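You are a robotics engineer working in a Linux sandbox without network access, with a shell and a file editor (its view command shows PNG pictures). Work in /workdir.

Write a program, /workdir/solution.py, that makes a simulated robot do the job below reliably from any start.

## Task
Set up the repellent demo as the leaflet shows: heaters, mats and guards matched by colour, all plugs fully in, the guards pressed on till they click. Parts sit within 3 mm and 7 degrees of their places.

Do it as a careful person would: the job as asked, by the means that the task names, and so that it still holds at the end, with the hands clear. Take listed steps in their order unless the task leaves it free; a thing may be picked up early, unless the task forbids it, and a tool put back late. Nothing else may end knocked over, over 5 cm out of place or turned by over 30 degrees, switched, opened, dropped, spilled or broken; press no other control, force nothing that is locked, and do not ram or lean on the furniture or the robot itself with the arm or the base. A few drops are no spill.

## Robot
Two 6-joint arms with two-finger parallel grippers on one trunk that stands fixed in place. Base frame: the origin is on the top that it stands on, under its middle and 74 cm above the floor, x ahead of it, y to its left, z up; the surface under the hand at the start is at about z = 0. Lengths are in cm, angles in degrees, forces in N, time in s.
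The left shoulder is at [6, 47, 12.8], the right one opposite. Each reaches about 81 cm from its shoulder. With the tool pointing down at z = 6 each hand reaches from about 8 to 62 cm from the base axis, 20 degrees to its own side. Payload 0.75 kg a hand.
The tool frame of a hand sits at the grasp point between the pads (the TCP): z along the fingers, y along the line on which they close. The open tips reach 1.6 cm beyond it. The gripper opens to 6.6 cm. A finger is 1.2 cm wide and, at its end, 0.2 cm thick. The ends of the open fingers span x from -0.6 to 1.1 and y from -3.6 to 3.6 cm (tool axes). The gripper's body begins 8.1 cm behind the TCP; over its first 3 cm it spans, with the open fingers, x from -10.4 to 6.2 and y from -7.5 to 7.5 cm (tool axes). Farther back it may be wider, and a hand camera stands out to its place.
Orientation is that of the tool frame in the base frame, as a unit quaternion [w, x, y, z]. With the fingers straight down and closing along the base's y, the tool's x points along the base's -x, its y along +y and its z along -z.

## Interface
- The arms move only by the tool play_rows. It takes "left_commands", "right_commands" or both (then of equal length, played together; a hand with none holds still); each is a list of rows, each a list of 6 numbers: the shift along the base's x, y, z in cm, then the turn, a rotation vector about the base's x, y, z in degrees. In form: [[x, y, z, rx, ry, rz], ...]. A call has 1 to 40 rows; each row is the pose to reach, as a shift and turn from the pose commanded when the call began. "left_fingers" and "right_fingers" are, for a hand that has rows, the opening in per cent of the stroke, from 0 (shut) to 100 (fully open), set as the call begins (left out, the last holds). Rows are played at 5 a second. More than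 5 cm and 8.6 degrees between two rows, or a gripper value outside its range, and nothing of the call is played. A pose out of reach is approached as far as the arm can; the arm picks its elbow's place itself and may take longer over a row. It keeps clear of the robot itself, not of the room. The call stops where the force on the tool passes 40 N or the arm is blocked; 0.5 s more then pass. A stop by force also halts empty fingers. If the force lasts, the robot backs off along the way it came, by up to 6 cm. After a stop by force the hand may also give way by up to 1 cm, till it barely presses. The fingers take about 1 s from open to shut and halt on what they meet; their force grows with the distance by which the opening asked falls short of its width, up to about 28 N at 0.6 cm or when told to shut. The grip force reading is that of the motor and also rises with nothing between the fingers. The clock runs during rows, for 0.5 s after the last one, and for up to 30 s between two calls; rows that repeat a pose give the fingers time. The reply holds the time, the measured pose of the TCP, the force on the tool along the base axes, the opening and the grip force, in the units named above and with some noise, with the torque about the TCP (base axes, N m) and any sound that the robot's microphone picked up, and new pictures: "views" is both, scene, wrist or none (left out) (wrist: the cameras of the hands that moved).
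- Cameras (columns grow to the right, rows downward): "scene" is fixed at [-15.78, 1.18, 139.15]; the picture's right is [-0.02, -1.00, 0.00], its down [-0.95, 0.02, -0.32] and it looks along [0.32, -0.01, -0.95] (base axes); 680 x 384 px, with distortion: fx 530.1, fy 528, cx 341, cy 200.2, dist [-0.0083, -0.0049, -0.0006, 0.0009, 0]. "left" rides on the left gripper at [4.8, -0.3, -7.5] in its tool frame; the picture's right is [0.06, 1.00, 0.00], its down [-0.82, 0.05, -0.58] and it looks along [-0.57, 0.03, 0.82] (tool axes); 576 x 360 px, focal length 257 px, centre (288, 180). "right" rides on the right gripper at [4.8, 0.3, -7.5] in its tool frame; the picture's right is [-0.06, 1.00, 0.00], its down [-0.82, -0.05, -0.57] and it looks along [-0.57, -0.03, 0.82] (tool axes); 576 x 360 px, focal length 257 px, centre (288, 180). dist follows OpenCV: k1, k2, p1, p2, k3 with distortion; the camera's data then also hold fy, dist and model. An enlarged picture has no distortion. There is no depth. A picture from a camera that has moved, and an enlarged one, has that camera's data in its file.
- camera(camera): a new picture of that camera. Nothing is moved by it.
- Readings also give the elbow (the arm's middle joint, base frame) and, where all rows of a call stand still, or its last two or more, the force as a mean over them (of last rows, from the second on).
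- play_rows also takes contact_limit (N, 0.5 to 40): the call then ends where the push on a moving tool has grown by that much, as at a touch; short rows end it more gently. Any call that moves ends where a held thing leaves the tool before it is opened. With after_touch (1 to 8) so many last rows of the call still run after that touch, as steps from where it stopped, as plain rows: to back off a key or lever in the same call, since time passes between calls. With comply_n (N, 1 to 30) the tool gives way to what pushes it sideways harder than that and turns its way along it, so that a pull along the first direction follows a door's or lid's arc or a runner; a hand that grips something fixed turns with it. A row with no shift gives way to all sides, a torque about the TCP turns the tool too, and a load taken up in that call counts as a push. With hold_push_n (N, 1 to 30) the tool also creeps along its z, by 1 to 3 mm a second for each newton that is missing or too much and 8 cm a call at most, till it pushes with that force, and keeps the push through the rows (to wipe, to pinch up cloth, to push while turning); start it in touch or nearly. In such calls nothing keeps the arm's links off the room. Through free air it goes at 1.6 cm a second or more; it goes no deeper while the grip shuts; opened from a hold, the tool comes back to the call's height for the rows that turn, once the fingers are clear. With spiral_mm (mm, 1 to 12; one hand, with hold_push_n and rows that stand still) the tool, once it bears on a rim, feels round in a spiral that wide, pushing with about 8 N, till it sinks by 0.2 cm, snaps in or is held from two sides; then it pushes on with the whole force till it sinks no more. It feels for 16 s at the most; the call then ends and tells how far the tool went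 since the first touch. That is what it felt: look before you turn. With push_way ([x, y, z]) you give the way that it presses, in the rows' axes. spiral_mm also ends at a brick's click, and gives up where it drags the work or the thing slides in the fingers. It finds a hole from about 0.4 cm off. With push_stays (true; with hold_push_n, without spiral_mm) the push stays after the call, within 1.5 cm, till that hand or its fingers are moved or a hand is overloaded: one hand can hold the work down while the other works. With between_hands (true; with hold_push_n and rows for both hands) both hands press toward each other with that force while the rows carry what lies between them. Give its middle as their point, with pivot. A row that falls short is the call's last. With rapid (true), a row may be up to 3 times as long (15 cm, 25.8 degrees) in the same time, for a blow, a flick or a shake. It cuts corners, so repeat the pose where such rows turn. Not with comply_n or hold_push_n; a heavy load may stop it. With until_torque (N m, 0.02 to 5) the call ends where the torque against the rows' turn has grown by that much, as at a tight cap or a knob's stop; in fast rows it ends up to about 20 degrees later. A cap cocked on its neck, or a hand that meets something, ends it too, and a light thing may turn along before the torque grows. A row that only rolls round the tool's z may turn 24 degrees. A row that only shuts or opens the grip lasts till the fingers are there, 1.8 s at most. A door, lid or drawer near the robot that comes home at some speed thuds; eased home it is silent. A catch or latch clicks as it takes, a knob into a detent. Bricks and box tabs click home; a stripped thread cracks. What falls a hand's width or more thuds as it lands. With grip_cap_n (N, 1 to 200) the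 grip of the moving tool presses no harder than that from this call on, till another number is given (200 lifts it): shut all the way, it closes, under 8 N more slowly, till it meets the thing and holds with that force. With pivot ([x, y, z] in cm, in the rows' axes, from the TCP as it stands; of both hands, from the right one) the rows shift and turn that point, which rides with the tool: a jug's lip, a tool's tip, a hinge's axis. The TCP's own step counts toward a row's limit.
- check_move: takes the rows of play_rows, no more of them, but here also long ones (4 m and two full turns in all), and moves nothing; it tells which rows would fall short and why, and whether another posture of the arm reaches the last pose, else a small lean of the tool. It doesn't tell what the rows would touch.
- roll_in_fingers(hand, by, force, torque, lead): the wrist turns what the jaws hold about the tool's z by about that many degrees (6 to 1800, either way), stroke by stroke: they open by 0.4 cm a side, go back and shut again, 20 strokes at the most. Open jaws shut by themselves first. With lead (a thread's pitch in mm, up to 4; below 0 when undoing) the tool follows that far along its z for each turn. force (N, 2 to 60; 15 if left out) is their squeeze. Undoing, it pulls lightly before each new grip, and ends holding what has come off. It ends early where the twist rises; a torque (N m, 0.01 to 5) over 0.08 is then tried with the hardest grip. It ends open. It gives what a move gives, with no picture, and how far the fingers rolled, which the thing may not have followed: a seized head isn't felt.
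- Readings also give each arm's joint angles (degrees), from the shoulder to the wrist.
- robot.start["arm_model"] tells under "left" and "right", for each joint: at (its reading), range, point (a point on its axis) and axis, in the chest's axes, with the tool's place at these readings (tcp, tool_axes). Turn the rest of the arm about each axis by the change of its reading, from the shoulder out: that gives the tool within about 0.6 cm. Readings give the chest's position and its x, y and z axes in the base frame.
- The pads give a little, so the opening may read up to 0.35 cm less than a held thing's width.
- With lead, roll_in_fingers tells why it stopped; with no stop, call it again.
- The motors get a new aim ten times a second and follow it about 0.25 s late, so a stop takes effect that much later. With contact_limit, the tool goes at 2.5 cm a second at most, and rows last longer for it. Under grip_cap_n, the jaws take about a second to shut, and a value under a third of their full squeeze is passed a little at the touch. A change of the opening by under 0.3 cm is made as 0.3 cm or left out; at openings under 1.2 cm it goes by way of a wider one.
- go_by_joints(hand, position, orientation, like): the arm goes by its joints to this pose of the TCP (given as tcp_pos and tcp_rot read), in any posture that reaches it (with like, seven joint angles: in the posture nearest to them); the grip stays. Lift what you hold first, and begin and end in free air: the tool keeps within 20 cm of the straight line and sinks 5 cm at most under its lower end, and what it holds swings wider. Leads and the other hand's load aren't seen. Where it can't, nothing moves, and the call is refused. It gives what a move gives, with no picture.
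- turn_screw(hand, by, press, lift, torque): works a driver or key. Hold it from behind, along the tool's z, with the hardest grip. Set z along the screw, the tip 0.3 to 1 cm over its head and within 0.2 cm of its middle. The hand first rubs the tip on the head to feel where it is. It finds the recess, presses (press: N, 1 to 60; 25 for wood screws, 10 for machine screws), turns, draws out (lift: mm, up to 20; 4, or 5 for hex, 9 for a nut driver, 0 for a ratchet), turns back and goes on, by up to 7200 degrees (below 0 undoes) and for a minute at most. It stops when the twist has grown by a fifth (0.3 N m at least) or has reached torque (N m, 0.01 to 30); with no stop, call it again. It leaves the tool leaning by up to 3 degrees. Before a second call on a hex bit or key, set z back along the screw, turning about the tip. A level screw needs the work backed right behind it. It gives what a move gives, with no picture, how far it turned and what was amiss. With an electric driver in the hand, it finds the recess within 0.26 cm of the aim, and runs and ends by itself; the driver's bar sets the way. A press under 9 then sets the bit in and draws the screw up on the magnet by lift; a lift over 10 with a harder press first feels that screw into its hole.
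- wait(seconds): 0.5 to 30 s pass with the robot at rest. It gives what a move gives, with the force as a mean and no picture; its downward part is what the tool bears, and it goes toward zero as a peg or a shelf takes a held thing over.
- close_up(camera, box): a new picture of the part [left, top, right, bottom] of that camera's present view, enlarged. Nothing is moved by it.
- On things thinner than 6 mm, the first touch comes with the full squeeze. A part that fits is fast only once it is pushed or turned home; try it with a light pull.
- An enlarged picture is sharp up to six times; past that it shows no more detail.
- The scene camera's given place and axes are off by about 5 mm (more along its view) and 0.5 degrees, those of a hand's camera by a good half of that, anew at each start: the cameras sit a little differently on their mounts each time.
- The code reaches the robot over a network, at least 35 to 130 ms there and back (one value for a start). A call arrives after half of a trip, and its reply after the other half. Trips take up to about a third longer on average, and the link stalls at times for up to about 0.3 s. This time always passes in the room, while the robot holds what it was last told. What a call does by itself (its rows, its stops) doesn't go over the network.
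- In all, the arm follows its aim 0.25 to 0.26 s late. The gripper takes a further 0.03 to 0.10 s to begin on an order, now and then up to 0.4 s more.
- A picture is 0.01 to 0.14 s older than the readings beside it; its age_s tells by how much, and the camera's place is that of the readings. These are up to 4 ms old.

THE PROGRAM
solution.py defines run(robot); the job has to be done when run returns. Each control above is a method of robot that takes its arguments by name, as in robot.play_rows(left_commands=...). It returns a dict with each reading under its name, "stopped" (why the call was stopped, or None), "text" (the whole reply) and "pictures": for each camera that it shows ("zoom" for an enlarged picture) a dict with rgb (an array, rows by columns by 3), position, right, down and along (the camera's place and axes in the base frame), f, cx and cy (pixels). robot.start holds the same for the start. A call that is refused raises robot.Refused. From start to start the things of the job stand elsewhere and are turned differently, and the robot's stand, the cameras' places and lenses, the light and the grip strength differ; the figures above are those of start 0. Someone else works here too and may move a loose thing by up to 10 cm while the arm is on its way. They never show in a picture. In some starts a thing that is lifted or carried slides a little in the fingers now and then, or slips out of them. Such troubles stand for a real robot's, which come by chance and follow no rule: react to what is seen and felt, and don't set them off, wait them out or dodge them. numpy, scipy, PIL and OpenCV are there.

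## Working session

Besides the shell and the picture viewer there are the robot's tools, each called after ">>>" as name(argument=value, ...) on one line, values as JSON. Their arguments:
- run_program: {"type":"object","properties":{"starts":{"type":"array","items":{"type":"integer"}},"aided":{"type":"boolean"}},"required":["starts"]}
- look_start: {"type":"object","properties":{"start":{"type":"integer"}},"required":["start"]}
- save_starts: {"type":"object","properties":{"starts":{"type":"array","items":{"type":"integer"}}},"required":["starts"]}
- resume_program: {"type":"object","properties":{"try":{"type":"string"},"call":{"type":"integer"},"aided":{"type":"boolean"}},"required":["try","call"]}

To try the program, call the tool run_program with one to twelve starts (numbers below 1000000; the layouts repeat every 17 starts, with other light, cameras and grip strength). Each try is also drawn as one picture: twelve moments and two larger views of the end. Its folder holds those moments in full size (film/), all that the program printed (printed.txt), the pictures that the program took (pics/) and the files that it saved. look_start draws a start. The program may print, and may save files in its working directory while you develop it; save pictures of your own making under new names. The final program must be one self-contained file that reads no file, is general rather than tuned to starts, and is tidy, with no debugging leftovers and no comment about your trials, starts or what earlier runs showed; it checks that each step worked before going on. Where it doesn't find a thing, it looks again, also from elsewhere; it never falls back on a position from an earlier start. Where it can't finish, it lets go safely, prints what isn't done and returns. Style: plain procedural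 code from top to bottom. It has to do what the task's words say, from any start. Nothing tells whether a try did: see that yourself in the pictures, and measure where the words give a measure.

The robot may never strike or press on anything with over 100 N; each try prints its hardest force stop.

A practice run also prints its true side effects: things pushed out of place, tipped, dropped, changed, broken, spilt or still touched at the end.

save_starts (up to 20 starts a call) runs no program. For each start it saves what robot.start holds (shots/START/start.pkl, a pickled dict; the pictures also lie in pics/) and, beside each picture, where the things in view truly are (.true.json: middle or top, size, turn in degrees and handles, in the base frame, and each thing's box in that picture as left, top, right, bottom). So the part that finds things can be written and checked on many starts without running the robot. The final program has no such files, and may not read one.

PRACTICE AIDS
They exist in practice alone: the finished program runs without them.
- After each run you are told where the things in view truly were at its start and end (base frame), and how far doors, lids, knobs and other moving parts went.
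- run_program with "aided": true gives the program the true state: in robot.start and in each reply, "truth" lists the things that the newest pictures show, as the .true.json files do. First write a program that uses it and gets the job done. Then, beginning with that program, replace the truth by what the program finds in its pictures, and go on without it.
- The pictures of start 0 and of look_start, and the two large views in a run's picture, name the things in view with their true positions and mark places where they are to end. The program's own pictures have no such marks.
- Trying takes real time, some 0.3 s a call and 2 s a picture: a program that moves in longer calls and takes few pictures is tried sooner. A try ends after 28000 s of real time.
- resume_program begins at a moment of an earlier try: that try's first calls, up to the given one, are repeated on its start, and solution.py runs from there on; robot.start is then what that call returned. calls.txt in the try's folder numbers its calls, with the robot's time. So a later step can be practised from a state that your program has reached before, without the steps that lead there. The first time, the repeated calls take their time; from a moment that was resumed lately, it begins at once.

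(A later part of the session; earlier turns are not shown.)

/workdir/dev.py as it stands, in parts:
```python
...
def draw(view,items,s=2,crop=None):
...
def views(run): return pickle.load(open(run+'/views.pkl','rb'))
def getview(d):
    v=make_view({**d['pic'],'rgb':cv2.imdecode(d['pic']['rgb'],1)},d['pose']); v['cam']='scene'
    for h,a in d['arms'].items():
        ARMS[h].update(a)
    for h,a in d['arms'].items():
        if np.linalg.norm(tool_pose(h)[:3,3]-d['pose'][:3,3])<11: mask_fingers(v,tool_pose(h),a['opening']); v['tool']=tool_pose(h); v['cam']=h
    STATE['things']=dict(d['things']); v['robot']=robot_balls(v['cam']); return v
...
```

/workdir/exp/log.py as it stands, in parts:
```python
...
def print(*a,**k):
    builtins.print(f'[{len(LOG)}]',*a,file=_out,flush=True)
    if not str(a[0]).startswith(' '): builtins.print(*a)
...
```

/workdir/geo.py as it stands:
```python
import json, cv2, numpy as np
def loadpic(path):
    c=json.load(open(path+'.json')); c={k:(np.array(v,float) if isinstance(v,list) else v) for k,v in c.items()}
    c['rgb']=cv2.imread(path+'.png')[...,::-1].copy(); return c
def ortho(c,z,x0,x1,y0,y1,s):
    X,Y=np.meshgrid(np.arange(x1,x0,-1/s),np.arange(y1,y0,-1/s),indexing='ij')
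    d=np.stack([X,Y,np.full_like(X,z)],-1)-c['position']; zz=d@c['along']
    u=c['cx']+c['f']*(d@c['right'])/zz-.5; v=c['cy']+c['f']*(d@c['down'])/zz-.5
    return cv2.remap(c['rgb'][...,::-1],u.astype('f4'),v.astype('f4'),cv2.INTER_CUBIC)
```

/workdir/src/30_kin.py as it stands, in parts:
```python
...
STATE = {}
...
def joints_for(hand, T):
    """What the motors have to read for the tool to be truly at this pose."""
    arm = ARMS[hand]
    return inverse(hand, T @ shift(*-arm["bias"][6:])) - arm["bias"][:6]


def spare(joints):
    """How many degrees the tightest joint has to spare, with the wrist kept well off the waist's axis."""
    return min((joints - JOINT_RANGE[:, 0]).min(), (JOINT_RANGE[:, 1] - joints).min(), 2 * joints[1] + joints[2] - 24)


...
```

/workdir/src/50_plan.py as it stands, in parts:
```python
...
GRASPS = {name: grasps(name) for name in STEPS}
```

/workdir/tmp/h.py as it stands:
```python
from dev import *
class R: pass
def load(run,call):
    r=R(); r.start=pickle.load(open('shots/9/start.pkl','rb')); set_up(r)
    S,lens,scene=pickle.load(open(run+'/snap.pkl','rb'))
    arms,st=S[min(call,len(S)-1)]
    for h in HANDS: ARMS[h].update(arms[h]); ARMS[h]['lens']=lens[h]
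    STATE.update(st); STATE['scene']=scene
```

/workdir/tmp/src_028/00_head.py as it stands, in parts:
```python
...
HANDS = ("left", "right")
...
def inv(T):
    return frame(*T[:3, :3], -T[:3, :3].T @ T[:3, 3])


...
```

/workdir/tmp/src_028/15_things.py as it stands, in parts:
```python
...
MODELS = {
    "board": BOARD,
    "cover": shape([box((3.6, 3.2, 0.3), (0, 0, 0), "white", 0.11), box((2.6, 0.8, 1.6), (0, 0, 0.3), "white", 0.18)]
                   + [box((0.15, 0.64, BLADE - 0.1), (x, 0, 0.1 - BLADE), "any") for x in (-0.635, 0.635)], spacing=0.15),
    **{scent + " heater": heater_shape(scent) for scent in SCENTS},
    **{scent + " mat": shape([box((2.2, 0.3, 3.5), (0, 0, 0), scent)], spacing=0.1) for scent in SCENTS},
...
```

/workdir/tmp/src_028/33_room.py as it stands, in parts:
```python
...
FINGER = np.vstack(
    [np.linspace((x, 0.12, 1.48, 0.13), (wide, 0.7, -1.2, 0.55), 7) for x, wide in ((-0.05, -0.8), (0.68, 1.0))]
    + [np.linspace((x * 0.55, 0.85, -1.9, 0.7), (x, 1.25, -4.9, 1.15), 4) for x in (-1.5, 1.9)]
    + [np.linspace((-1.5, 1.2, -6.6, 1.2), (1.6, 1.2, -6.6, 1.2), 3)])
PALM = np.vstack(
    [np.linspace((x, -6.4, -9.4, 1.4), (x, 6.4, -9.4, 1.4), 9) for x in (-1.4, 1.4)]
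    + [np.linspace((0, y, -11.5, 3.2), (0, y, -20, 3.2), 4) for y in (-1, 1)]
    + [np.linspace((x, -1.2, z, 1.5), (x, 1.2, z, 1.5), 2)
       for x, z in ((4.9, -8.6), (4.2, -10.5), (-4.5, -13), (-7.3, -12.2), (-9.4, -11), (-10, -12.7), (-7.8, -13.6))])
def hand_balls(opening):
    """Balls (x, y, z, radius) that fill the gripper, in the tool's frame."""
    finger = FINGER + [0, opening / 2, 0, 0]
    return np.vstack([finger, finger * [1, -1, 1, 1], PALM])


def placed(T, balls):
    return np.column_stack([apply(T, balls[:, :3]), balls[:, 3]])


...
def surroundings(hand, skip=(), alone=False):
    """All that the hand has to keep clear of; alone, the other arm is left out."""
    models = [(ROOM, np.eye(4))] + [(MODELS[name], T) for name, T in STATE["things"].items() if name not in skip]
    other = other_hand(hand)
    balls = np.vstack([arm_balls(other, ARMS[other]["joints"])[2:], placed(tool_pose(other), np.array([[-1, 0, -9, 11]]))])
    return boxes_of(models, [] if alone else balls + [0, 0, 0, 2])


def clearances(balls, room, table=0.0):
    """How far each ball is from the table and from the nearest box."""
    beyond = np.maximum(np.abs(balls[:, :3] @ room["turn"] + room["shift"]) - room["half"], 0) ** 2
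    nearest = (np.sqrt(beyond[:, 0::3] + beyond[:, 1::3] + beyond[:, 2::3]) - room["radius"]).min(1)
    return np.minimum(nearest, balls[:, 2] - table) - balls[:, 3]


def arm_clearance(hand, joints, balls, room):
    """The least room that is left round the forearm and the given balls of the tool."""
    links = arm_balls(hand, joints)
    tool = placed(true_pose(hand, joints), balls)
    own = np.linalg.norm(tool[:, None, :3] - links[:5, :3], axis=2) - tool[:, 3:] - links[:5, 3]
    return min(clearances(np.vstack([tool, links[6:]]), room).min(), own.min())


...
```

>>> run_program(starts=[60,61,62,63,64,65,66,67,68,69,70,71])

```text
start 60: the program ran to its end; ended at 1715 s after 1025 calls; force stops 0; side effects: none; picture: runs/030_start60/film.png
truly, at the start (base frame, cm): lemon repellent mat middle [33.4, -44.8, 3.3], turned -76.0 degrees; iris repellent mat middle [30.8, -34.1, 3.3], turned -76.0 degrees; rose repellent mat middle [32.1, -39.5, 3.3], turned -76.0 degrees; scent card middle [38.3, -38.0, 6.7], turned -76.0 degrees; lemon guard middle [6.4, -30.4, 0.9], turned 105.0 degrees; iris heater middle [41.9, 24.7, 2.2], turned -117.0 degrees; iris guard middle [23.9, -35.9, 0.9], turned 172.0 degrees; rose heater middle [30.1, 43.7, 2.2], turned -17.0 degrees; rose guard middle [19.4, -27.8, 0.9], turned 163.0 degrees; socket cover middle [40.9, 2.0, 1.8], turned 93.0 degrees; plug holder middle [20.1, 21.4, 1.2], turned -70.0 degrees; leaflet middle [60.8, -3.5, 13.3], turned -105.0 degrees; mat holder middle [34.9, -38.8, 1.3], turned -76.0 degrees
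truly, at the end (base frame, cm): lemon repellent mat middle [27.0, 6.7, 8.2], turned -90.0 degrees; scent card middle [33.3, -5.0, 7.1], turned -90.0 degrees; lemon heater middle [27.0, 6.7, 5.5], turned -90.0 degrees; lemon guard middle [27.0, 6.7, 9.1], turned 91.0 degrees; iris heater middle [27.0, -1.1, 5.5], turned 90.0 degrees; iris guard middle [27.0, -1.1, 9.1], turned 90.0 degrees; rose heater middle [27.0, -16.7, 5.5], turned -90.0 degrees; rose guard middle [27.0, -16.7, 9.1], turned 90.0 degrees; socket cover middle [27.0, -8.9, 4.4], turned 90.0 degrees; plug holder middle [20.1, 21.4, 1.2], turned -70.0 degrees
The demo is set up.

start 61: the program ran to its end; ended at 1617 s after 1086 calls; force stops 0; side effects: none; picture: runs/030_start61/film.png
truly, at the start (base frame, cm): lemon repellent mat middle [40.3, -34.0, 3.3], turned -78.0 degrees; iris repellent mat middle [37.9, -23.3, 3.3], turned -78.0 degrees; rose repellent mat middle [39.1, -28.6, 3.3], turned -78.0 degrees; scent card middle [45.2, -27.3, 6.7], turned -78.0 degrees; lemon heater middle [18.4, 21.8, 2.2], turned -53.0 degrees; lemon guard middle [22.8, -26.2, 0.9], turned -11.0 degrees; iris heater middle [54.5, 22.1, 2.2], turned -81.0 degrees; iris guard middle [11.3, -27.7, 0.9], turned 23.0 degrees; rose heater middle [24.4, 46.8, 2.2], turned 86.0 degrees; rose guard middle [8.2, -18.7, 0.9], turned 156.0 degrees; socket cover middle [47.6, 1.2, 1.8], turned -97.0 degrees; plug holder middle [32.0, 30.0, 1.2], turned -90.0 degrees; mat holder middle [41.8, -28.0, 1.3], turned -78.0 degrees; leaflet middle [63.7, -6.2, 13.3], turned -97.0 degrees
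truly, at the end (base frame, cm): lemon repellent mat middle [32.0, 11.7, 8.2], turned -90.0 degrees; scent card middle [38.0, 0.0, 7.1], turned -90.0 degrees; lemon heater middle [32.0, 11.7, 5.5], turned 90.0 degrees; lemon guard middle [32.0, 11.7, 9.1], turned 90.0 degrees; iris heater middle [32.0, 3.9, 5.5], turned 90.0 degrees; iris guard middle [32.0, 3.9, 9.1], turned 90.0 degrees; rose heater middle [32.0, -11.7, 5.5], turned 90.0 degrees; rose guard middle [32.0, -11.7, 9.1], turned 90.0 degrees; socket cover middle [32.0, -3.9, 4.4], turned -90.0 degrees; plug holder middle [32.0, 30.0, 1.2], turned -90.0 degrees; mat holder middle [41.8, -28.1, 1.3], turned -78.0 degrees
The demo is set up.

start 62: the program ran to its end; ended at 1668 s after 1130 calls; force stops 0; side effects: none; picture: runs/030_start62/film.png
truly, at the start (base frame, cm): iris repellent mat middle [30.3, -33.5, 3.3], turned -75.0 degrees; scent card middle [37.8, -37.1, 6.7], turned -75.0 degrees; lemon heater middle [24.9, 15.9, 2.6], turned -81.0 degrees; lemon guard middle [8.9, -24.4, 0.9], turned 88.0 degrees; iris heater middle [42.0, 20.5, 2.2], turned -79.0 degrees; iris guard middle [9.4, -33.7, 0.9], turned -79.0 degrees; rose heater middle [47.7, 29.8, 2.2], turned 157.0 degrees; rose guard middle [8.8, -13.1, 0.9], turned 59.0 degrees; socket cover middle [27.1, 37.5, 1.8], turned -159.0 degrees; plug holder middle [27.0, 25.0, 1.2], turned -90.0 degrees; leaflet middle [60.7, -4.5, 13.3], turned -90.0 degrees; mat holder middle [34.4, -38.0, 1.3], turned -75.0 degrees
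truly, at the end (base frame, cm): lemon repellent mat middle [27.0, 6.7, 8.2], turned -90.0 degrees; scent card middle [33.2, -5.0, 7.1], turned -90.0 degrees; lemon heater middle [27.0, 6.7, 5.5], turned 90.0 degrees; lemon guard middle [27.0, 6.7, 9.1], turned 90.0 degrees; iris heater middle [27.0, -1.1, 5.5], turned 90.0 degrees; iris guard middle [27.0, -1.1, 9.1], turned 90.0 degrees; rose heater middle [27.0, -16.7, 5.5], turned -90.0 degrees; rose guard middle [27.0, -16.7, 9.1], turned 90.0 degrees; socket cover middle [27.0, -8.9, 4.4], turned -90.0 degrees; plug holder middle [27.0, 25.0, 1.2], turned -90.0 degrees
The demo is set up.

start 63: the program ran to its end; ended at 1683 s after 1134 calls; force stops 0; side effects: none; picture: runs/030_start63/film.png
truly, at the start (base frame, cm): lemon repellent mat middle [35.8, -40.3, 3.3], turned -90.0 degrees; iris repellent mat middle [35.8, -29.3, 3.3], turned -90.0 degrees; rose repellent mat middle [35.8, -34.8, 3.3], turned -90.0 degrees; scent card middle [42.1, -34.8, 6.7], turned -90.0 degrees; lemon heater middle [30.3, 20.9, 2.8], turned 151.0 degrees; iris heater middle [40.3, 27.8, 3.6], turned 111.0 degrees; iris guard middle [13.1, -31.5, 0.9], turned 177.0 degrees; rose heater middle [41.1, 42.2, 2.2], turned -96.0 degrees; rose guard middle [29.2, -25.9, 0.9], turned 31.0 degrees; socket cover middle [7.7, 6.2, 1.8], turned 31.0 degrees; plug holder middle [32.0, 30.0, 1.2], turned -90.0 degrees; leaflet middle [62.0, -4.2, 13.3], turned -72.0 degrees; mat holder middle [38.6, -34.8, 1.3], turned -90.0 degrees
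truly, at the end (base frame, cm): lemon repellent mat middle [32.0, 11.7, 8.2], turned -90.0 degrees; scent card middle [38.0, 0.0, 7.1], turned -90.0 degrees; lemon heater middle [32.0, 11.7, 5.5], turned -90.0 degrees; lemon guard middle [32.0, 11.7, 9.1], turned 90.0 degrees; iris heater middle [32.0, 3.9, 5.5], turned 90.0 degrees; iris guard middle [32.0, 3.9, 9.1], turned 91.0 degrees; rose heater middle [32.0, -11.7, 5.5], turned 90.0 degrees; rose guard middle [32.0, -11.7, 9.1], turned 90.0 degrees; socket cover middle [32.0, -3.9, 4.4], turned 90.0 degrees; mat holder middle [38.1, -34.9, 1.3], turned -92.0 degrees; plug holder middle [32.0, 30.0, 1.2], turned -90.0 degrees
Trouble: there is no way to take the lemon mat.
The demo is set up.

start 64: the program ran to its end; ended at 1511 s after 984 calls; force stops 0; side effects: none; picture: runs/030_start64/film.png
truly, at the start (base frame, cm): lemon repellent mat middle [40.7, -36.4, 3.3], turned -60.0 degrees; iris repellent mat middle [35.2, -26.9, 3.3], turned -60.0 degrees; rose repellent mat middle [38.0, -31.6, 3.3], turned -60.0 degrees; scent card middle [43.4, -28.4, 6.7], turned -60.0 degrees; lemon heater middle [12.3, 13.5, 2.2], turned 15.0 degrees; lemon guard middle [16.4, -26.8, 0.9], turned -145.0 degrees; iris heater middle [35.4, 32.7, 3.7], turned -89.0 degrees; iris guard middle [20.3, -36.5, 0.9], turned 62.0 degrees; rose heater middle [15.8, 34.5, 2.2], turned 107.0 degrees; rose guard middle [16.3, -17.4, 0.9], turned 106.0 degrees; socket cover middle [43.9, 31.2, 1.8], turned 164.0 degrees; plug holder middle [31.0, 28.1, 1.2], turned -89.0 degrees; mat holder middle [40.4, -30.2, 1.3], turned -60.0 degrees; leaflet middle [59.6, 6.6, 13.3], turned -95.0 degrees
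truly, at the end (base frame, cm): scent card middle [38.3, 0.0, 7.1], turned -90.0 degrees; lemon heater middle [32.0, 11.7, 5.5], turned 90.0 degrees; lemon guard middle [32.0, 11.7, 9.1], turned 90.0 degrees; iris heater middle [32.0, 3.9, 5.5], turned 90.0 degrees; iris guard middle [32.0, 3.9, 9.1], turned 90.0 degrees; rose heater middle [32.0, -11.7, 5.5], turned 90.0 degrees; rose guard middle [32.0, -11.7, 9.1], turned 90.0 degrees; socket cover middle [32.0, -3.9, 4.4], turned 90.0 degrees; plug holder middle [31.0, 28.1, 1.2], turned -89.0 degrees
The demo is set up.

start 65: the program ran to its end; ended at 1539 s after 1018 calls; force stops 0; side effects: none; picture: runs/030_start65/film.png
truly, at the start (base frame, cm): lemon repellent mat middle [36.3, -46.1, 3.3], turned -99.0 degrees; iris repellent mat middle [38.0, -35.3, 3.3], turned -99.0 degrees; rose repellent mat middle [37.2, -40.7, 3.3], turned -99.0 degrees; scent card middle [43.4, -41.7, 6.7], turned -99.0 degrees; lemon heater middle [18.7, 22.1, 2.5], turned 52.0 degrees; lemon guard middle [24.2, -42.4, 0.9], turned 80.0 degrees; iris heater middle [41.7, 33.4, 2.2], turned -129.0 degrees; iris guard middle [26.0, -51.9, 0.9], turned -27.0 degrees; rose heater middle [22.9, 34.3, 2.2], turned 101.0 degrees; rose guard middle [18.9, -31.4, 0.9], turned -80.0 degrees; socket cover middle [24.9, 3.1, 2.6], turned -130.0 degrees; plug holder middle [29.2, 18.5, 1.2], turned -93.0 degrees; leaflet middle [58.1, -9.7, 13.3], turned -92.0 degrees; mat holder middle [39.9, -41.1, 1.3], turned -99.0 degrees
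truly, at the end (base frame, cm): lemon repellent mat middle [32.0, 1.7, 8.2], turned -90.0 degrees; scent card middle [38.0, -10.0, 7.1], turned -90.0 degrees; lemon heater middle [32.0, 1.7, 5.5], turned -90.0 degrees; lemon guard middle [32.0, 1.7, 9.1], turned 90.0 degrees; iris heater middle [32.0, -6.1, 5.5], turned 90.0 degrees; iris guard middle [32.0, -6.1, 9.1], turned 90.0 degrees; rose heater middle [32.0, -21.7, 5.5], turned -89.0 degrees; rose guard middle [32.0, -21.7, 9.1], turned 90.0 degrees; socket cover middle [32.0, -13.9, 4.4], turned -90.0 degrees; plug holder middle [29.2, 18.5, 1.2], turned -93.0 degrees; leaflet middle [58.1, -9.7, 13.3], turned -92.0 degrees
Not in place: lemon guard.

start 66: the program ran to its end; ended at 1706 s after 1149 calls; force stops 0; side effects: none; picture: runs/030_start66/film.png
truly, at the start (base frame, cm): lemon repellent mat middle [44.3, -37.4, 3.3], turned -88.0 degrees; iris repellent mat middle [43.9, -26.4, 3.3], turned -88.0 degrees; rose repellent mat middle [44.1, -31.9, 3.3], turned -88.0 degrees; scent card middle [50.4, -31.7, 6.7], turned -88.0 degrees; lemon heater middle [32.3, 20.2, 2.6], turned 177.0 degrees; lemon guard middle [16.3, -24.4, 0.9], turned 160.0 degrees; iris heater middle [27.7, 40.9, 2.2], turned 8.0 degrees; iris guard middle [27.3, -33.8, 0.9], turned 76.0 degrees; rose guard middle [18.6, -14.8, 0.9], turned 14.0 degrees; socket cover middle [43.5, -6.0, 1.8], turned -82.0 degrees; plug holder middle [34.6, 29.0, 1.2], turned -92.0 degrees; mat holder middle [46.9, -31.8, 1.3], turned -88.0 degrees; leaflet middle [61.4, 4.2, 13.3], turned -80.0 degrees
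truly, at the end (base frame, cm): lemon repellent mat middle [32.0, 11.7, 8.2], turned -90.0 degrees; scent card middle [38.0, 0.0, 7.1], turned -90.0 degrees; lemon heater middle [32.0, 11.7, 5.5], turned -90.0 degrees; lemon guard middle [32.0, 11.7, 9.1], turned 90.0 degrees; iris heater middle [32.0, 3.9, 5.5], turned 90.0 degrees; iris guard middle [32.0, 3.9, 9.1], turned 90.0 degrees; rose heater middle [32.0, -11.7, 5.5], turned -90.0 degrees; rose guard middle [32.0, -11.7, 9.1], turned 90.0 degrees; socket cover middle [32.0, -3.9, 4.4], turned -90.0 degrees; plug holder middle [34.6, 29.0, 1.2], turned -92.0 degrees
The demo is set up.

start 67: the program ran to its end; ended at 1739 s after 1129 calls; force stops 0; side effects: none; picture: runs/030_start67/film.png
truly, at the start (base frame, cm): lemon repellent mat middle [33.4, -35.8, 3.3], turned -108.0 degrees; iris repellent mat middle [36.9, -25.4, 3.3], turned -108.0 degrees; rose repellent mat middle [35.1, -30.6, 3.3], turned -108.0 degrees; scent card middle [41.1, -32.6, 6.7], turned -108.0 degrees; lemon heater middle [30.7, 20.8, 2.6], turned -94.0 degrees; lemon guard middle [10.1, -29.6, 0.9], turned 133.0 degrees; iris heater middle [25.4, 48.1, 2.2], turned -41.0 degrees; iris guard middle [18.5, -31.8, 0.9], turned 94.0 degrees; rose heater middle [14.7, 26.4, 2.2], turned -142.0 degrees; rose guard middle [7.7, -17.8, 0.9], turned -135.0 degrees; socket cover middle [40.4, 36.4, 2.5], turned -29.0 degrees; plug holder middle [32.0, 30.0, 1.2], turned -90.0 degrees; leaflet middle [62.3, 3.2, 13.3], turned -90.0 degrees; mat holder middle [37.8, -31.5, 1.3], turned -108.0 degrees
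truly, at the end (base frame, cm): lemon repellent mat middle [32.0, 11.7, 8.2], turned -90.0 degrees; scent card middle [38.0, 0.0, 7.1], turned -90.0 degrees; lemon heater middle [32.0, 11.7, 5.5], turned 90.0 degrees; lemon guard middle [32.0, 11.7, 9.1], turned 90.0 degrees; iris heater middle [32.0, 3.9, 5.5], turned 90.0 degrees; iris guard middle [32.0, 3.9, 9.1], turned 90.0 degrees; rose heater middle [32.0, -11.7, 5.5], turned 90.0 degrees; rose guard middle [32.0, -11.7, 9.1], turned 90.0 degrees; socket cover middle [32.0, -3.9, 4.4], turned 90.0 degrees; plug holder middle [32.0, 30.0, 1.2], turned -90.0 degrees; mat holder middle [37.7, -31.5, 1.3], turned -109.0 degrees
The demo is set up.

start 68: the program ran to its end; ended at 1791 s after 1157 calls; force stops 0; side effects: none; picture: runs/030_start68/film.png
truly, at the start (base frame, cm): lemon repellent mat middle [35.2, -37.6, 3.3], turned -80.0 degrees; iris repellent mat middle [33.3, -26.8, 3.3], turned -80.0 degrees; rose repellent mat middle [34.3, -32.2, 3.3], turned -80.0 degrees; scent card middle [40.5, -31.1, 6.7], turned -80.0 degrees; lemon heater middle [19.9, 18.0, 2.2], turned -177.0 degrees; lemon guard middle [24.7, -22.5, 0.9], turned -27.0 degrees; iris heater middle [48.1, 21.8, 2.2], turned -177.0 degrees; iris guard middle [6.6, -28.7, 0.9], turned 64.0 degrees; rose heater middle [21.5, 35.7, 2.2], turned 20.0 degrees; rose guard middle [7.5, -18.0, 0.9], turned -10.0 degrees; mat holder middle [37.0, -31.7, 1.3], turned -80.0 degrees; plug holder middle [32.0, 30.0, 1.2], turned -90.0 degrees; leaflet middle [64.9, -3.6, 13.3], turned -92.0 degrees
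truly, at the end (base frame, cm): lemon repellent mat middle [32.0, 11.7, 8.2], turned -90.0 degrees; scent card middle [38.0, 0.0, 7.1], turned -90.0 degrees; lemon heater middle [32.0, 11.7, 5.5], turned 90.0 degrees; lemon guard middle [32.0, 11.7, 9.1], turned 90.0 degrees; iris heater middle [32.0, 3.9, 5.5], turned -90.0 degrees; iris guard middle [32.0, 3.9, 9.1], turned 90.0 degrees; rose heater middle [32.0, -11.7, 5.5], turned -90.0 degrees; rose guard middle [32.0, -11.7, 9.1], turned 90.0 degrees; socket cover middle [32.0, -3.9, 4.4], turned 90.0 degrees; plug holder middle [32.0, 30.0, 1.2], turned -90.0 degrees
The demo is set up.

start 69: the program ran to its end; ended at 910 s after 321 calls; force stops 0; side effects: none; picture: runs/030_start69/film.png
truly, at the start (base frame, cm): lemon repellent mat middle [31.3, -26.0, 3.3], turned -128.0 degrees; iris repellent mat middle [38.1, -17.4, 3.3], turned -128.0 degrees; rose repellent mat middle [34.7, -21.7, 3.3], turned -128.0 degrees; scent card middle [39.7, -25.6, 6.7], turned -128.0 degrees; lemon heater middle [20.1, 25.7, 2.2], turned 68.0 degrees; lemon guard middle [10.6, -10.8, 0.9], turned 145.0 degrees; iris heater middle [47.1, 43.8, 2.2], turned 68.0 degrees; iris guard middle [11.5, -27.9, 0.9], turned 102.0 degrees; rose heater middle [25.3, 50.4, 2.2], turned 82.0 degrees; rose guard middle [16.7, -5.3, 0.9], turned -170.0 degrees; socket cover middle [26.8, 12.2, 2.6], turned 97.0 degrees; plug holder middle [32.0, 40.0, 1.2], turned -90.0 degrees; mat holder middle [36.9, -23.5, 1.3], turned -128.0 degrees; leaflet middle [65.6, 9.2, 13.3], turned -98.0 degrees
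truly, at the end (base frame, cm): lemon repellent mat middle [31.3, -26.0, 3.3], turned -128.0 degrees; iris repellent mat middle [38.1, -17.4, 3.3], turned -128.0 degrees; rose repellent mat middle [34.7, -21.7, 3.3], turned -128.0 degrees; scent card middle [39.7, -25.6, 6.7], turned -128.0 degrees; lemon heater middle [20.1, 25.7, 2.2], turned 68.0 degrees; lemon guard middle [10.6, -10.8, 0.9], turned 145.0 degrees; iris heater middle [47.1, 43.8, 2.2], turned 68.0 degrees; iris guard middle [11.5, -27.9, 0.9], turned 102.0 degrees; rose heater middle [25.3, 50.4, 2.2], turned 82.0 degrees; rose guard middle [16.7, -5.3, 0.9], turned -170.0 degrees; socket cover middle [27.3, 21.2, 2.6], turned -73.0 degrees; plug holder middle [32.0, 40.0, 1.2], turned -90.0 degrees; mat holder middle [36.9, -23.5, 1.3], turned -128.0 degrees
Trouble: the cover is not where it was.
Trouble: there is no way to take the cover.
Trouble: there is no way to take the cover.
Trouble: there is no way to take the cover.
Trouble: there is no way to take the cover.
Trouble: there is no way to take the cover.
Trouble: there is no way to take the cover.
Not in place: cover, lemon heater, iris heater, rose heater, lemon mat, iris mat, rose mat, lemon guard, iris guard, rose guard, card.

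start 70: the program ran to its end; ended at 1726 s after 1132 calls; force stops 0; side effects: none; picture: runs/030_start70/film.png
truly, at the start (base frame, cm): lemon repellent mat middle [35.8, -50.2, 3.3], turned -113.0 degrees; iris repellent mat middle [40.0, -40.1, 3.3], turned -113.0 degrees; rose repellent mat middle [37.9, -45.2, 3.3], turned -113.0 degrees; scent card middle [43.7, -47.6, 6.7], turned -113.0 degrees; lemon heater middle [11.8, 2.7, 2.2], turned 71.0 degrees; iris heater middle [53.2, 21.5, 2.2], turned -131.0 degrees; iris guard middle [26.7, -59.0, 0.9], turned -44.0 degrees; rose heater middle [37.8, 27.8, 2.2], turned 142.0 degrees; rose guard middle [9.6, -31.0, 0.9], turned -9.0 degrees; socket cover middle [26.2, -9.9, 2.6], turned -28.0 degrees; plug holder middle [32.0, 15.0, 1.2], turned -90.0 degrees; leaflet middle [56.1, -10.1, 13.3], turned -87.0 degrees; mat holder middle [40.5, -46.2, 1.3], turned -113.0 degrees
truly, at the end (base frame, cm): scent card middle [38.4, -15.0, 7.1], turned -90.0 degrees; lemon heater middle [32.0, -3.3, 5.5], turned -90.0 degrees; lemon guard middle [32.0, -3.3, 9.1], turned 90.0 degrees; iris heater middle [32.0, -11.1, 5.5], turned -90.0 degrees; iris guard middle [32.0, -11.1, 9.1], turned 91.0 degrees; rose heater middle [32.0, -26.7, 5.5], turned -90.0 degrees; rose guard middle [32.0, -26.7, 9.1], turned 90.0 degrees; socket cover middle [32.0, -18.9, 4.4], turned 90.0 degrees; plug holder middle [32.0, 15.0, 1.2], turned -90.0 degrees; leaflet middle [56.1, -10.1, 13.3], turned -87.0 degrees
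The demo is set up.

start 71: the program ran to its end; ended at 2085 s after 1339 calls; force stops 0; side effects: none; picture: runs/030_start71/film.png
truly, at the start (base frame, cm): lemon repellent mat middle [35.4, -45.4, 3.3], turned -106.0 degrees; iris repellent mat middle [38.5, -34.9, 3.3], turned -106.0 degrees; rose repellent mat middle [36.9, -40.2, 3.3], turned -106.0 degrees; scent card middle [43.0, -41.9, 6.7], turned -106.0 degrees; lemon heater middle [28.8, 15.6, 2.9], turned -174.0 degrees; lemon guard middle [27.0, -29.8, 0.9], turned -124.0 degrees; iris heater middle [53.2, 29.7, 2.2], turned 145.0 degrees; iris guard middle [8.3, -33.3, 0.9], turned 122.0 degrees; rose heater middle [18.3, 28.2, 2.2], turned 6.0 degrees; rose guard middle [12.1, -19.2, 0.9], turned 92.0 degrees; socket cover middle [39.3, 38.4, 1.8], turned -149.0 degrees; plug holder middle [32.0, 25.0, 1.2], turned -90.0 degrees; leaflet middle [66.7, -5.6, 13.3], turned -90.0 degrees; mat holder middle [39.6, -41.0, 1.3], turned -106.0 degrees
truly, at the end (base frame, cm): lemon repellent mat middle [32.0, 6.7, 8.2], turned -90.0 degrees; scent card middle [38.4, -5.0, 7.1], turned -90.0 degrees; lemon heater middle [32.0, 6.7, 5.5], turned 90.0 degrees; lemon guard middle [32.0, 6.7, 9.1], turned 90.0 degrees; iris heater middle [32.0, -1.1, 5.5], turned 90.0 degrees; iris guard middle [32.0, -1.1, 9.1], turned 90.0 degrees; rose heater middle [32.0, -16.7, 5.5], turned 89.0 degrees; rose guard middle [32.0, -16.7, 9.1], turned 90.0 degrees; socket cover middle [32.0, -8.9, 4.4], turned -90.0 degrees; plug holder middle [32.0, 25.1, 1.2], turned -91.0 degrees
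Trouble: the cover doesn't go in.
Trouble: the lemon heater is not where it was.
The demo is set up.
```

```bash
cd /workdir; grep -E "inspect|plan|Trouble|confirm" runs/030_start69/trace.txt | cut -c1-150 | head -24; echo; grep -h review runs/030_start*/trace.txt | awk '{n=$4; for(i=5;i<NF-1;i++) n=n" "$i; if ($NF>30) a[n]=a[n]" "$(NF-1)} END{for(k in a) print k":"a[k]}'; echo; grep -B14 -A8 "Trouble" runs/030_start63/trace.txt | grep -v "lower\|push" | cut -c1-170; cat tmp/t5.py
```

```text
[94]   inspect cover [46, 47] 0.71 [26.33 12.28  2.09] tilt 1
[97]   inspect cover [46, 47, 48] 0.76 [26.37 12.28  2.18] tilt 1
[97]  plan cover left width 0.8 tilt 0 final True 1.7 call 97
[101]    confirm 49 0.92 [ 0.1   0.2   0.21  0.04  0.03 -0.27]
[104]    confirm 50 0.06 [ 0.04 -0.47  0.31  0.    0.    0.02]
[104] Trouble: the cover is not where it was.
[113]   inspect cover [51, 52] 0.38 [27.8  12.41  1.03] tilt 121
[116]   inspect cover [51, 52, 53] 0.37 [27.8  12.85  1.  ] tilt 121
[119]   inspect cover [51, 52, 53, 54] 0.37 [27.78 12.37  0.99] tilt 121
[166]   inspect cover [71, 72] 0.48 [54.42 -8.29  2.87] tilt 59
[172]   inspect cover [73, 74] 0.66 [55.42 -4.56  0.25] tilt 1
[172] Trouble: there is no way to take the cover.
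[218]   inspect cover [91, 92] 0.55 [55.28 -7.3   0.84] tilt 170
[222]   inspect cover [91, 92, 93] 0.45 [54.62 -8.41  1.37] tilt 48
[267]   inspect cover [110, 111] 0.73 [26.8  21.4   2.64] tilt 108
[267] Trouble: there is no way to take the cover.
[274]   inspect cover [112, 113] 0.7 [26.87 21.34  2.59] tilt 108
[277]   inspect cover [112, 113, 114] 0.65 [26.98 21.32  2.6 ] tilt 107
[280]   inspect cover [112, 113, 114, 115] 0.71 [26.96 21.29  2.64] tilt 107
[280] Trouble: there is no way to take the cover.
[288]   inspect cover [116, 117] 0.68 [26.84 21.38  2.6 ] tilt 108
[291]   inspect cover [116, 117, 118] 0.64 [26.96 21.32  2.56] tilt 107
[294]   inspect cover [116, 117, 118, 119] 0.7 [26.94 21.3   2.61] tilt 108
[294] Trouble: there is no way to take the cover.

iris heater: 0.9 0.94 0.83 0.98 0.8 0.79 0.94 0.84 0.92 0.88 0.78
iris guard: 0.88 0.86 0.86 0.91 0.84 0.85 0.84 0.83 0.9 0.89 0.8
card: 0.62 0.58 0.62 0.64 0.56 0.53 0.62 0.56 0.62 0.64 0.5
rose guard: 0.87 0.78 0.79 0.88 0.75 0.79 0.74 0.78 0.87 0.78 0.74
lemon heater: 0.94 0.81 0.88 0.92 0.83 0.82 0.87 0.86 0.94 0.9 0.84
rose heater: 0.97 0.99 0.92 1.0 0.9 0.92 0.96 0.89 0.99 0.96 0.88
cover: 0.77 0.6 0.73 0.79 0.69 0.67 0.65 0.69 0.82 0.84 0.56
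lemon guard: 0.85 0.86 0.78 0.87 0.65 0.19 0.8 0.79 0.76 0.63

[393]     host 76 0.94 182 [ 0.17  0.2  -0.11  0.01  0.06  0.15]
[395]     host 77 0.84 544 [-0.13  0.1  -0.02  0.54  0.71  0.29]
[395]     held 0.77 198 slid [ 0.03 -0.09  0.03 -0.   -0.5  -0.06] off [ 0.07  0.04  0.16 -1.58 -0.61 -0.14]
[407]   inspect lemon mat [78] 0.86 [ 35.86 -39.13   2.97] tilt 92
[407] Trouble: there is no way to take the lemon mat.
[417]   inspect lemon mat [79, 80] 0.86 [ 36.03 -39.87   4.62] tilt 178
[417]  plan lemon mat right width 0.3 tilt 35 final True 5.2 call 417
[421]    confirm 81 0.97 [-0.04 -0.19 -0.12  0.    0.03 -0.4 ]
[424]    confirm 82 0.99 [-0.01 -0.05  0.08  0.01  0.02 -0.15]
[428]    at grasp [ 0.01  0.03 -0.04  0.02  0.07 -0.04] [ 0.7 -1.8  4.5]
[429]    closed 0.15 [-0.03  0.    0.01  0.01  0.07 -0.05] [ 0.2 -2.5  7.3]
[432]    lifted 0.15 [-0.6  0.2 -5.4]
[437]     host 83 0.83 137 [-0.14  0.02 -0.09 -0.19  0.19 -0.17]
from dev import *
class R: pass
run=sys.argv[1]
r=R(); r.start=pickle.load(open('shots/9/start.pkl','rb')); set_up(r)
V=views(run); D=pickle.load(open(run+'/dbg.pkl','rb'))
ims=[]
for k in map(int,sys.argv[2:]):
    name,host,vs,held,hp=next(d for d in D if k in [i for i,_ in d[2]])
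    for i,pose in vs:
        v=getview(V[i]); v['pose']=pose
        im=draw(v,[(MODELS[name],held,[(MODELS[host],hp)]),(MODELS[host],hp,[(MODELS[name],held)])],s=2)
        ims.append(cv2.resize(im,(768,480),interpolation=cv2.INTER_AREA))
while len(ims)%2: ims.append(ims[0]*0)
cv2.imwrite('tmp/a.png',np.vstack([np.hstack(ims[i:i+2]) for i in range(0,len(ims),2)]))
```

View /workdir/runs/030_start69/film.png

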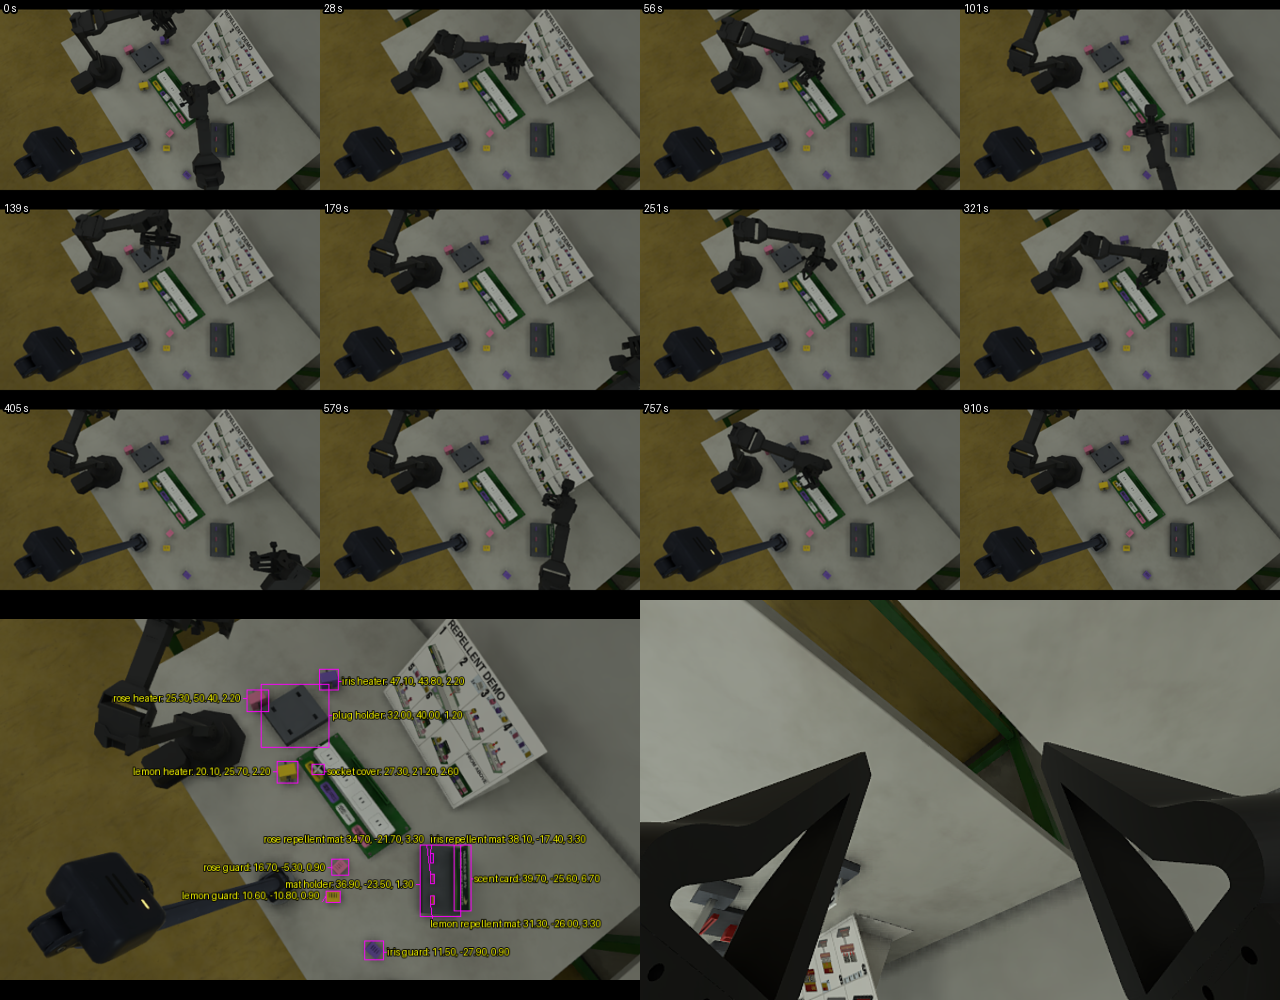

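```bash
cd /workdir && cat dev.py | head -70; cat > tmp/t26.py <<'E'
exec(open('tmp/h.py').read())
run=sys.argv[1]; V=views(run); name=sys.argv[2]; call=int(sys.argv[3]); load(run,call); T=STATE['things'].get(name)
ims=[]
for i in map(int,sys.argv[4:]):
    v=getview(V[i]); P=T if V[i]['call']>call-8 else V[i]['things'].get(name,T)
    ims.append(cv2.resize(draw(v,[(MODELS[name],P,[])],s=2),(640,400),interpolation=cv2.INTER_AREA))
while len(ims)%2: ims.append(ims[0]*0)
cv2.imwrite('tmp/a.png',np.vstack([np.hstack(ims[i:i+2]) for i in range(0,len(ims),2)]))
print(T.round(2)); print((inv(STATE['things']['board'])@T).round(2))
rooms={hand: surroundings(hand, [name], alone=True) for hand in HANDS}
for hand in HANDS:
    rows=[]
    for g in GRASPS[name]:
        G=T@g['pose']
        if G[2,2]<-.45:
            q=joints_for(hand,G)
            rows.append((round(float(spare(q)),1),round(float(clearances(placed(G,hand_balls(g['opening'])[:2*len(FINGER)]),rooms[hand]).min()),2),round(float(arm_clearance(hand,q,PALM,rooms[hand])),2),g['width'],round(g['tilt']),q.round()))
    for row in sorted(rows,key=lambda r:-min(r[0]/4,r[1]*5,r[2]))[:6]: print(hand,row)
E
./py tmp/t26.py runs/030_start69 cover 267 49 50 73 74 110 111
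```

```text
import json, glob, pickle, sys, time
for _f in sorted(glob.glob('/workdir/src/*.py')): exec(compile(open(_f).read(),_f,'exec'))
from geo import loadpic
from mont import mont
np.set_printoptions(precision=2,suppress=True,linewidth=200)
def lv(path):
    p=loadpic(path); return make_view(p,camera_pose(p))
def draw(view,items,s=2,crop=None):
    im=cv2.resize(np.clip(view['rgb'][...,::-1]*140,0,255).astype('u1'),None,fx=s,fy=s,interpolation=cv2.INTER_CUBIC)
    b=cv2.resize(view['blind'],None,fx=s,fy=s,interpolation=cv2.INTER_NEAREST)>0
    im[b,0]=np.minimum(im[b,0].astype(int)+60,255)
    allp=[]
    for it in items:
        m,T=it[:2]; e=visible_edges(m,T,view,it[2] if len(it)>2 else ())
        if not len(e['index']): continue
        off,sc=edge_scores(m,e,view,3); f=(np.minimum(sc/.4,1)/(1+(off/1.3)**4)).max(1)
        for p,q in zip(e['pixel'],f):
            cv2.circle(im,tuple(np.round(((p+.5)*s-.5)*16).astype(int)),16,(0,255,0) if q>.5 else (0,0,255),-1,cv2.LINE_AA,4)
        allp.append(e['pixel'])
    if crop and allp:
        a=np.vstack(allp)*s; c=(a.max(0)+a.min(0))/2; h=max((a.max(0)-a.min(0)).max()/2*crop,20)
        im=cv2.getRectSubPix(im,(int(2*h),int(2*h)),tuple(c))
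    return im
def bundle(build,par,free,obs,iters=6,slack=(5,5,5,20,20,20),reach=4):
    """obs: list of [T,view]; jointly refines poses and named parameters"""
    par=dict(par)
    for it in range(iters):
        m=build(par); H=np.eye(len(free))/.3**2; g=np.zeros(len(free)); res=[]
        ms=[build({**par,k:par[k]+1e-4}) for k in free]
        for o in obs:
            T,v=o[:2]; r=fit(m,T,[v],slack,(reach,3),o[2] if len(o)>2 else ()); T=o[0]=r['pose']
            e=visible_edges(m,T,v,o[2] if len(o)>2 else ()); off,sc=edge_scores(m,e,v,reach); w=max(1.,reach*.7**(it+1))
            me=sc**2/(1+(off/w)**2)**2; b=me.argmax(1); rows=np.arange(len(b)); W=me[rows,b]; d=off[rows,b]; i=e['index']
            D=np.zeros((len(i),len(free)))
            for j,m2 in enumerate(ms):
                if m2['point'].shape!=m['point'].shape: continue
                D[:,j]=(((m2['point'][i]-m['point'][i])*e['slope'][:,:3]).sum(1)+(m2['radius'][i]-m['radius'][i])*np.linalg.norm(e['slope'][:,:3],axis=1))/1e-4
            J=e['slope']; A=J.T@(W[:,None]*J)+np.diag(1/np.square(slack)); B=J.T@(W[:,None]*D); Ai=np.linalg.inv(A)
            H+=D.T@(W[:,None]*D)-B.T@Ai@B; g+=D.T@(W*d)-B.T@Ai@(J.T@(W*d)); res.append((r['share'],np.sqrt((W*d*d).sum()/(W.sum()+1e-9))))
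        dx=np.linalg.solve(H,g)
        for k,x in zip(free,dx): par[k]+=x
    sd=np.sqrt(np.diag(np.linalg.inv(H)))
    print(' '.join(f'{k}={par[k]:.3f}({s:.3f})' for k,s in zip(free,sd))); print('share,rms',np.array(res).T)
    return par
def rp(r,h):
    q=r[h+'_tcp_rot']; T=shift(*r[h+'_tcp_pos']); T[:3,:3]=Rotation.from_quat([q[1],q[2],q[3],q[0]]).as_matrix(); return T
def reload_view(v):
    w=make_view(dict(rgb=np.clip(v['rgb'].astype('f4')*120,0,255),f=v['focal'][0],cx=v['centre'][0]+.5,cy=v['centre'][1]+.5),v['pose']); w['blind']=v['blind']; w['tool']=v.get('tool'); return w
def shots(run):
    S,tr,b=pickle.load(open(run+'/shots.pkl','rb')); return [(t,reload_view(v)) for t,h,v in S],tr,b
def views(run): return pickle.load(open(run+'/views.pkl','rb'))
def getview(d):
    v=make_view({**d['pic'],'rgb':cv2.imdecode(d['pic']['rgb'],1)},d['pose']); v['cam']='scene'
    for h,a in d['arms'].items():
        ARMS[h].update(a)
    for h,a in d['arms'].items():
        if np.linalg.norm(tool_pose(h)[:3,3]-d['pose'][:3,3])<11: mask_fingers(v,tool_pose(h),a['opening']); v['tool']=tool_pose(h); v['cam']=h
    STATE['things']=dict(d['things']); v['robot']=robot_balls(v['cam']); return v
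def truth(run):
    out={}
    for n,kw,r in pickle.load(open(run+'/log.pkl','rb')):
        for t in r.get('truth') or []: out[t['name'].replace('repellent ','').replace('socket ','').replace('scent ','')]=t
    return out
def layout(n):
    out={}
    for f in glob.glob(f'/workdir/shots/{n%17}/pics/*.true.json'):
        j=json.load(open(f))
        for t in (j['things'] if isinstance(j,dict) else j): out[t['name'].replace('repellent ','').replace('socket ','').replace('scent ','')]=t
    return out
[[ 0.08 -0.96  0.27 26.8 ]
 [-0.29 -0.28 -0.92 21.4 ]
 [ 0.95 -0.   -0.3   2.64]
 [ 0.    0.    0.    1.  ]]
[[  0.29   0.28   0.91 -11.36]
 [  0.08  -0.96   0.27  -5.17]
 [  0.95  -0.    -0.3    2.64]
 [  0.     0.     0.     1.  ]]
left (10.5, -0.66, 3.2, 3.2, 150, array([-36.,   8., 137., -93.,  25., 124.]))
left (7.7, -0.67, 3.78, 3.2, 145, array([-38.,   7., 134., -74.,  22., 103.]))
left (15.7, -0.67, 2.26, 3.2, 155, array([ -34.,    9.,  140., -107.,   30.,  140.]))
left (7.8, -0.69, 4.13, 3.2, 140, array([-40.,   7., 131., -53.,  22.,  81.]))
left (19.3, -0.7, -0.63, 3.2, 160, array([ -30.,   13.,  144., -119.,   38.,  -24.]))
left (17.0, -0.71, 0.07, 3.2, 155, array([ -33.,   10.,  142., -110.,   31.,  -35.]))
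right (-18.5, -0.93, 1.0, 3.2, 65, array([ 67.,  81.,   8.,  28.,  60., -53.]))
right (-6.0, -1.0, 0.67, 0.8, 65, array([ 66.,  75.,  20.,  30.,  55., -58.]))
right (-14.1, -1.0, 0.32, 0.8, 70, array([ 67.,  79.,  12.,  24.,  62., 128.]))
right (-3.1, -1.0, 0.11, 3.2, 60, array([ 66.,  75.,  23.,  37.,  50., -63.]))
right (-9.3, -1.0, -0.68, 3.2, 65, array([ 66.,  77.,  17.,  30.,  56., 123.]))
right (4.8, -1.01, -0.8, 3.2, 55, array([ 65.,  72.,  31.,  47.,  44., -72.]))
```

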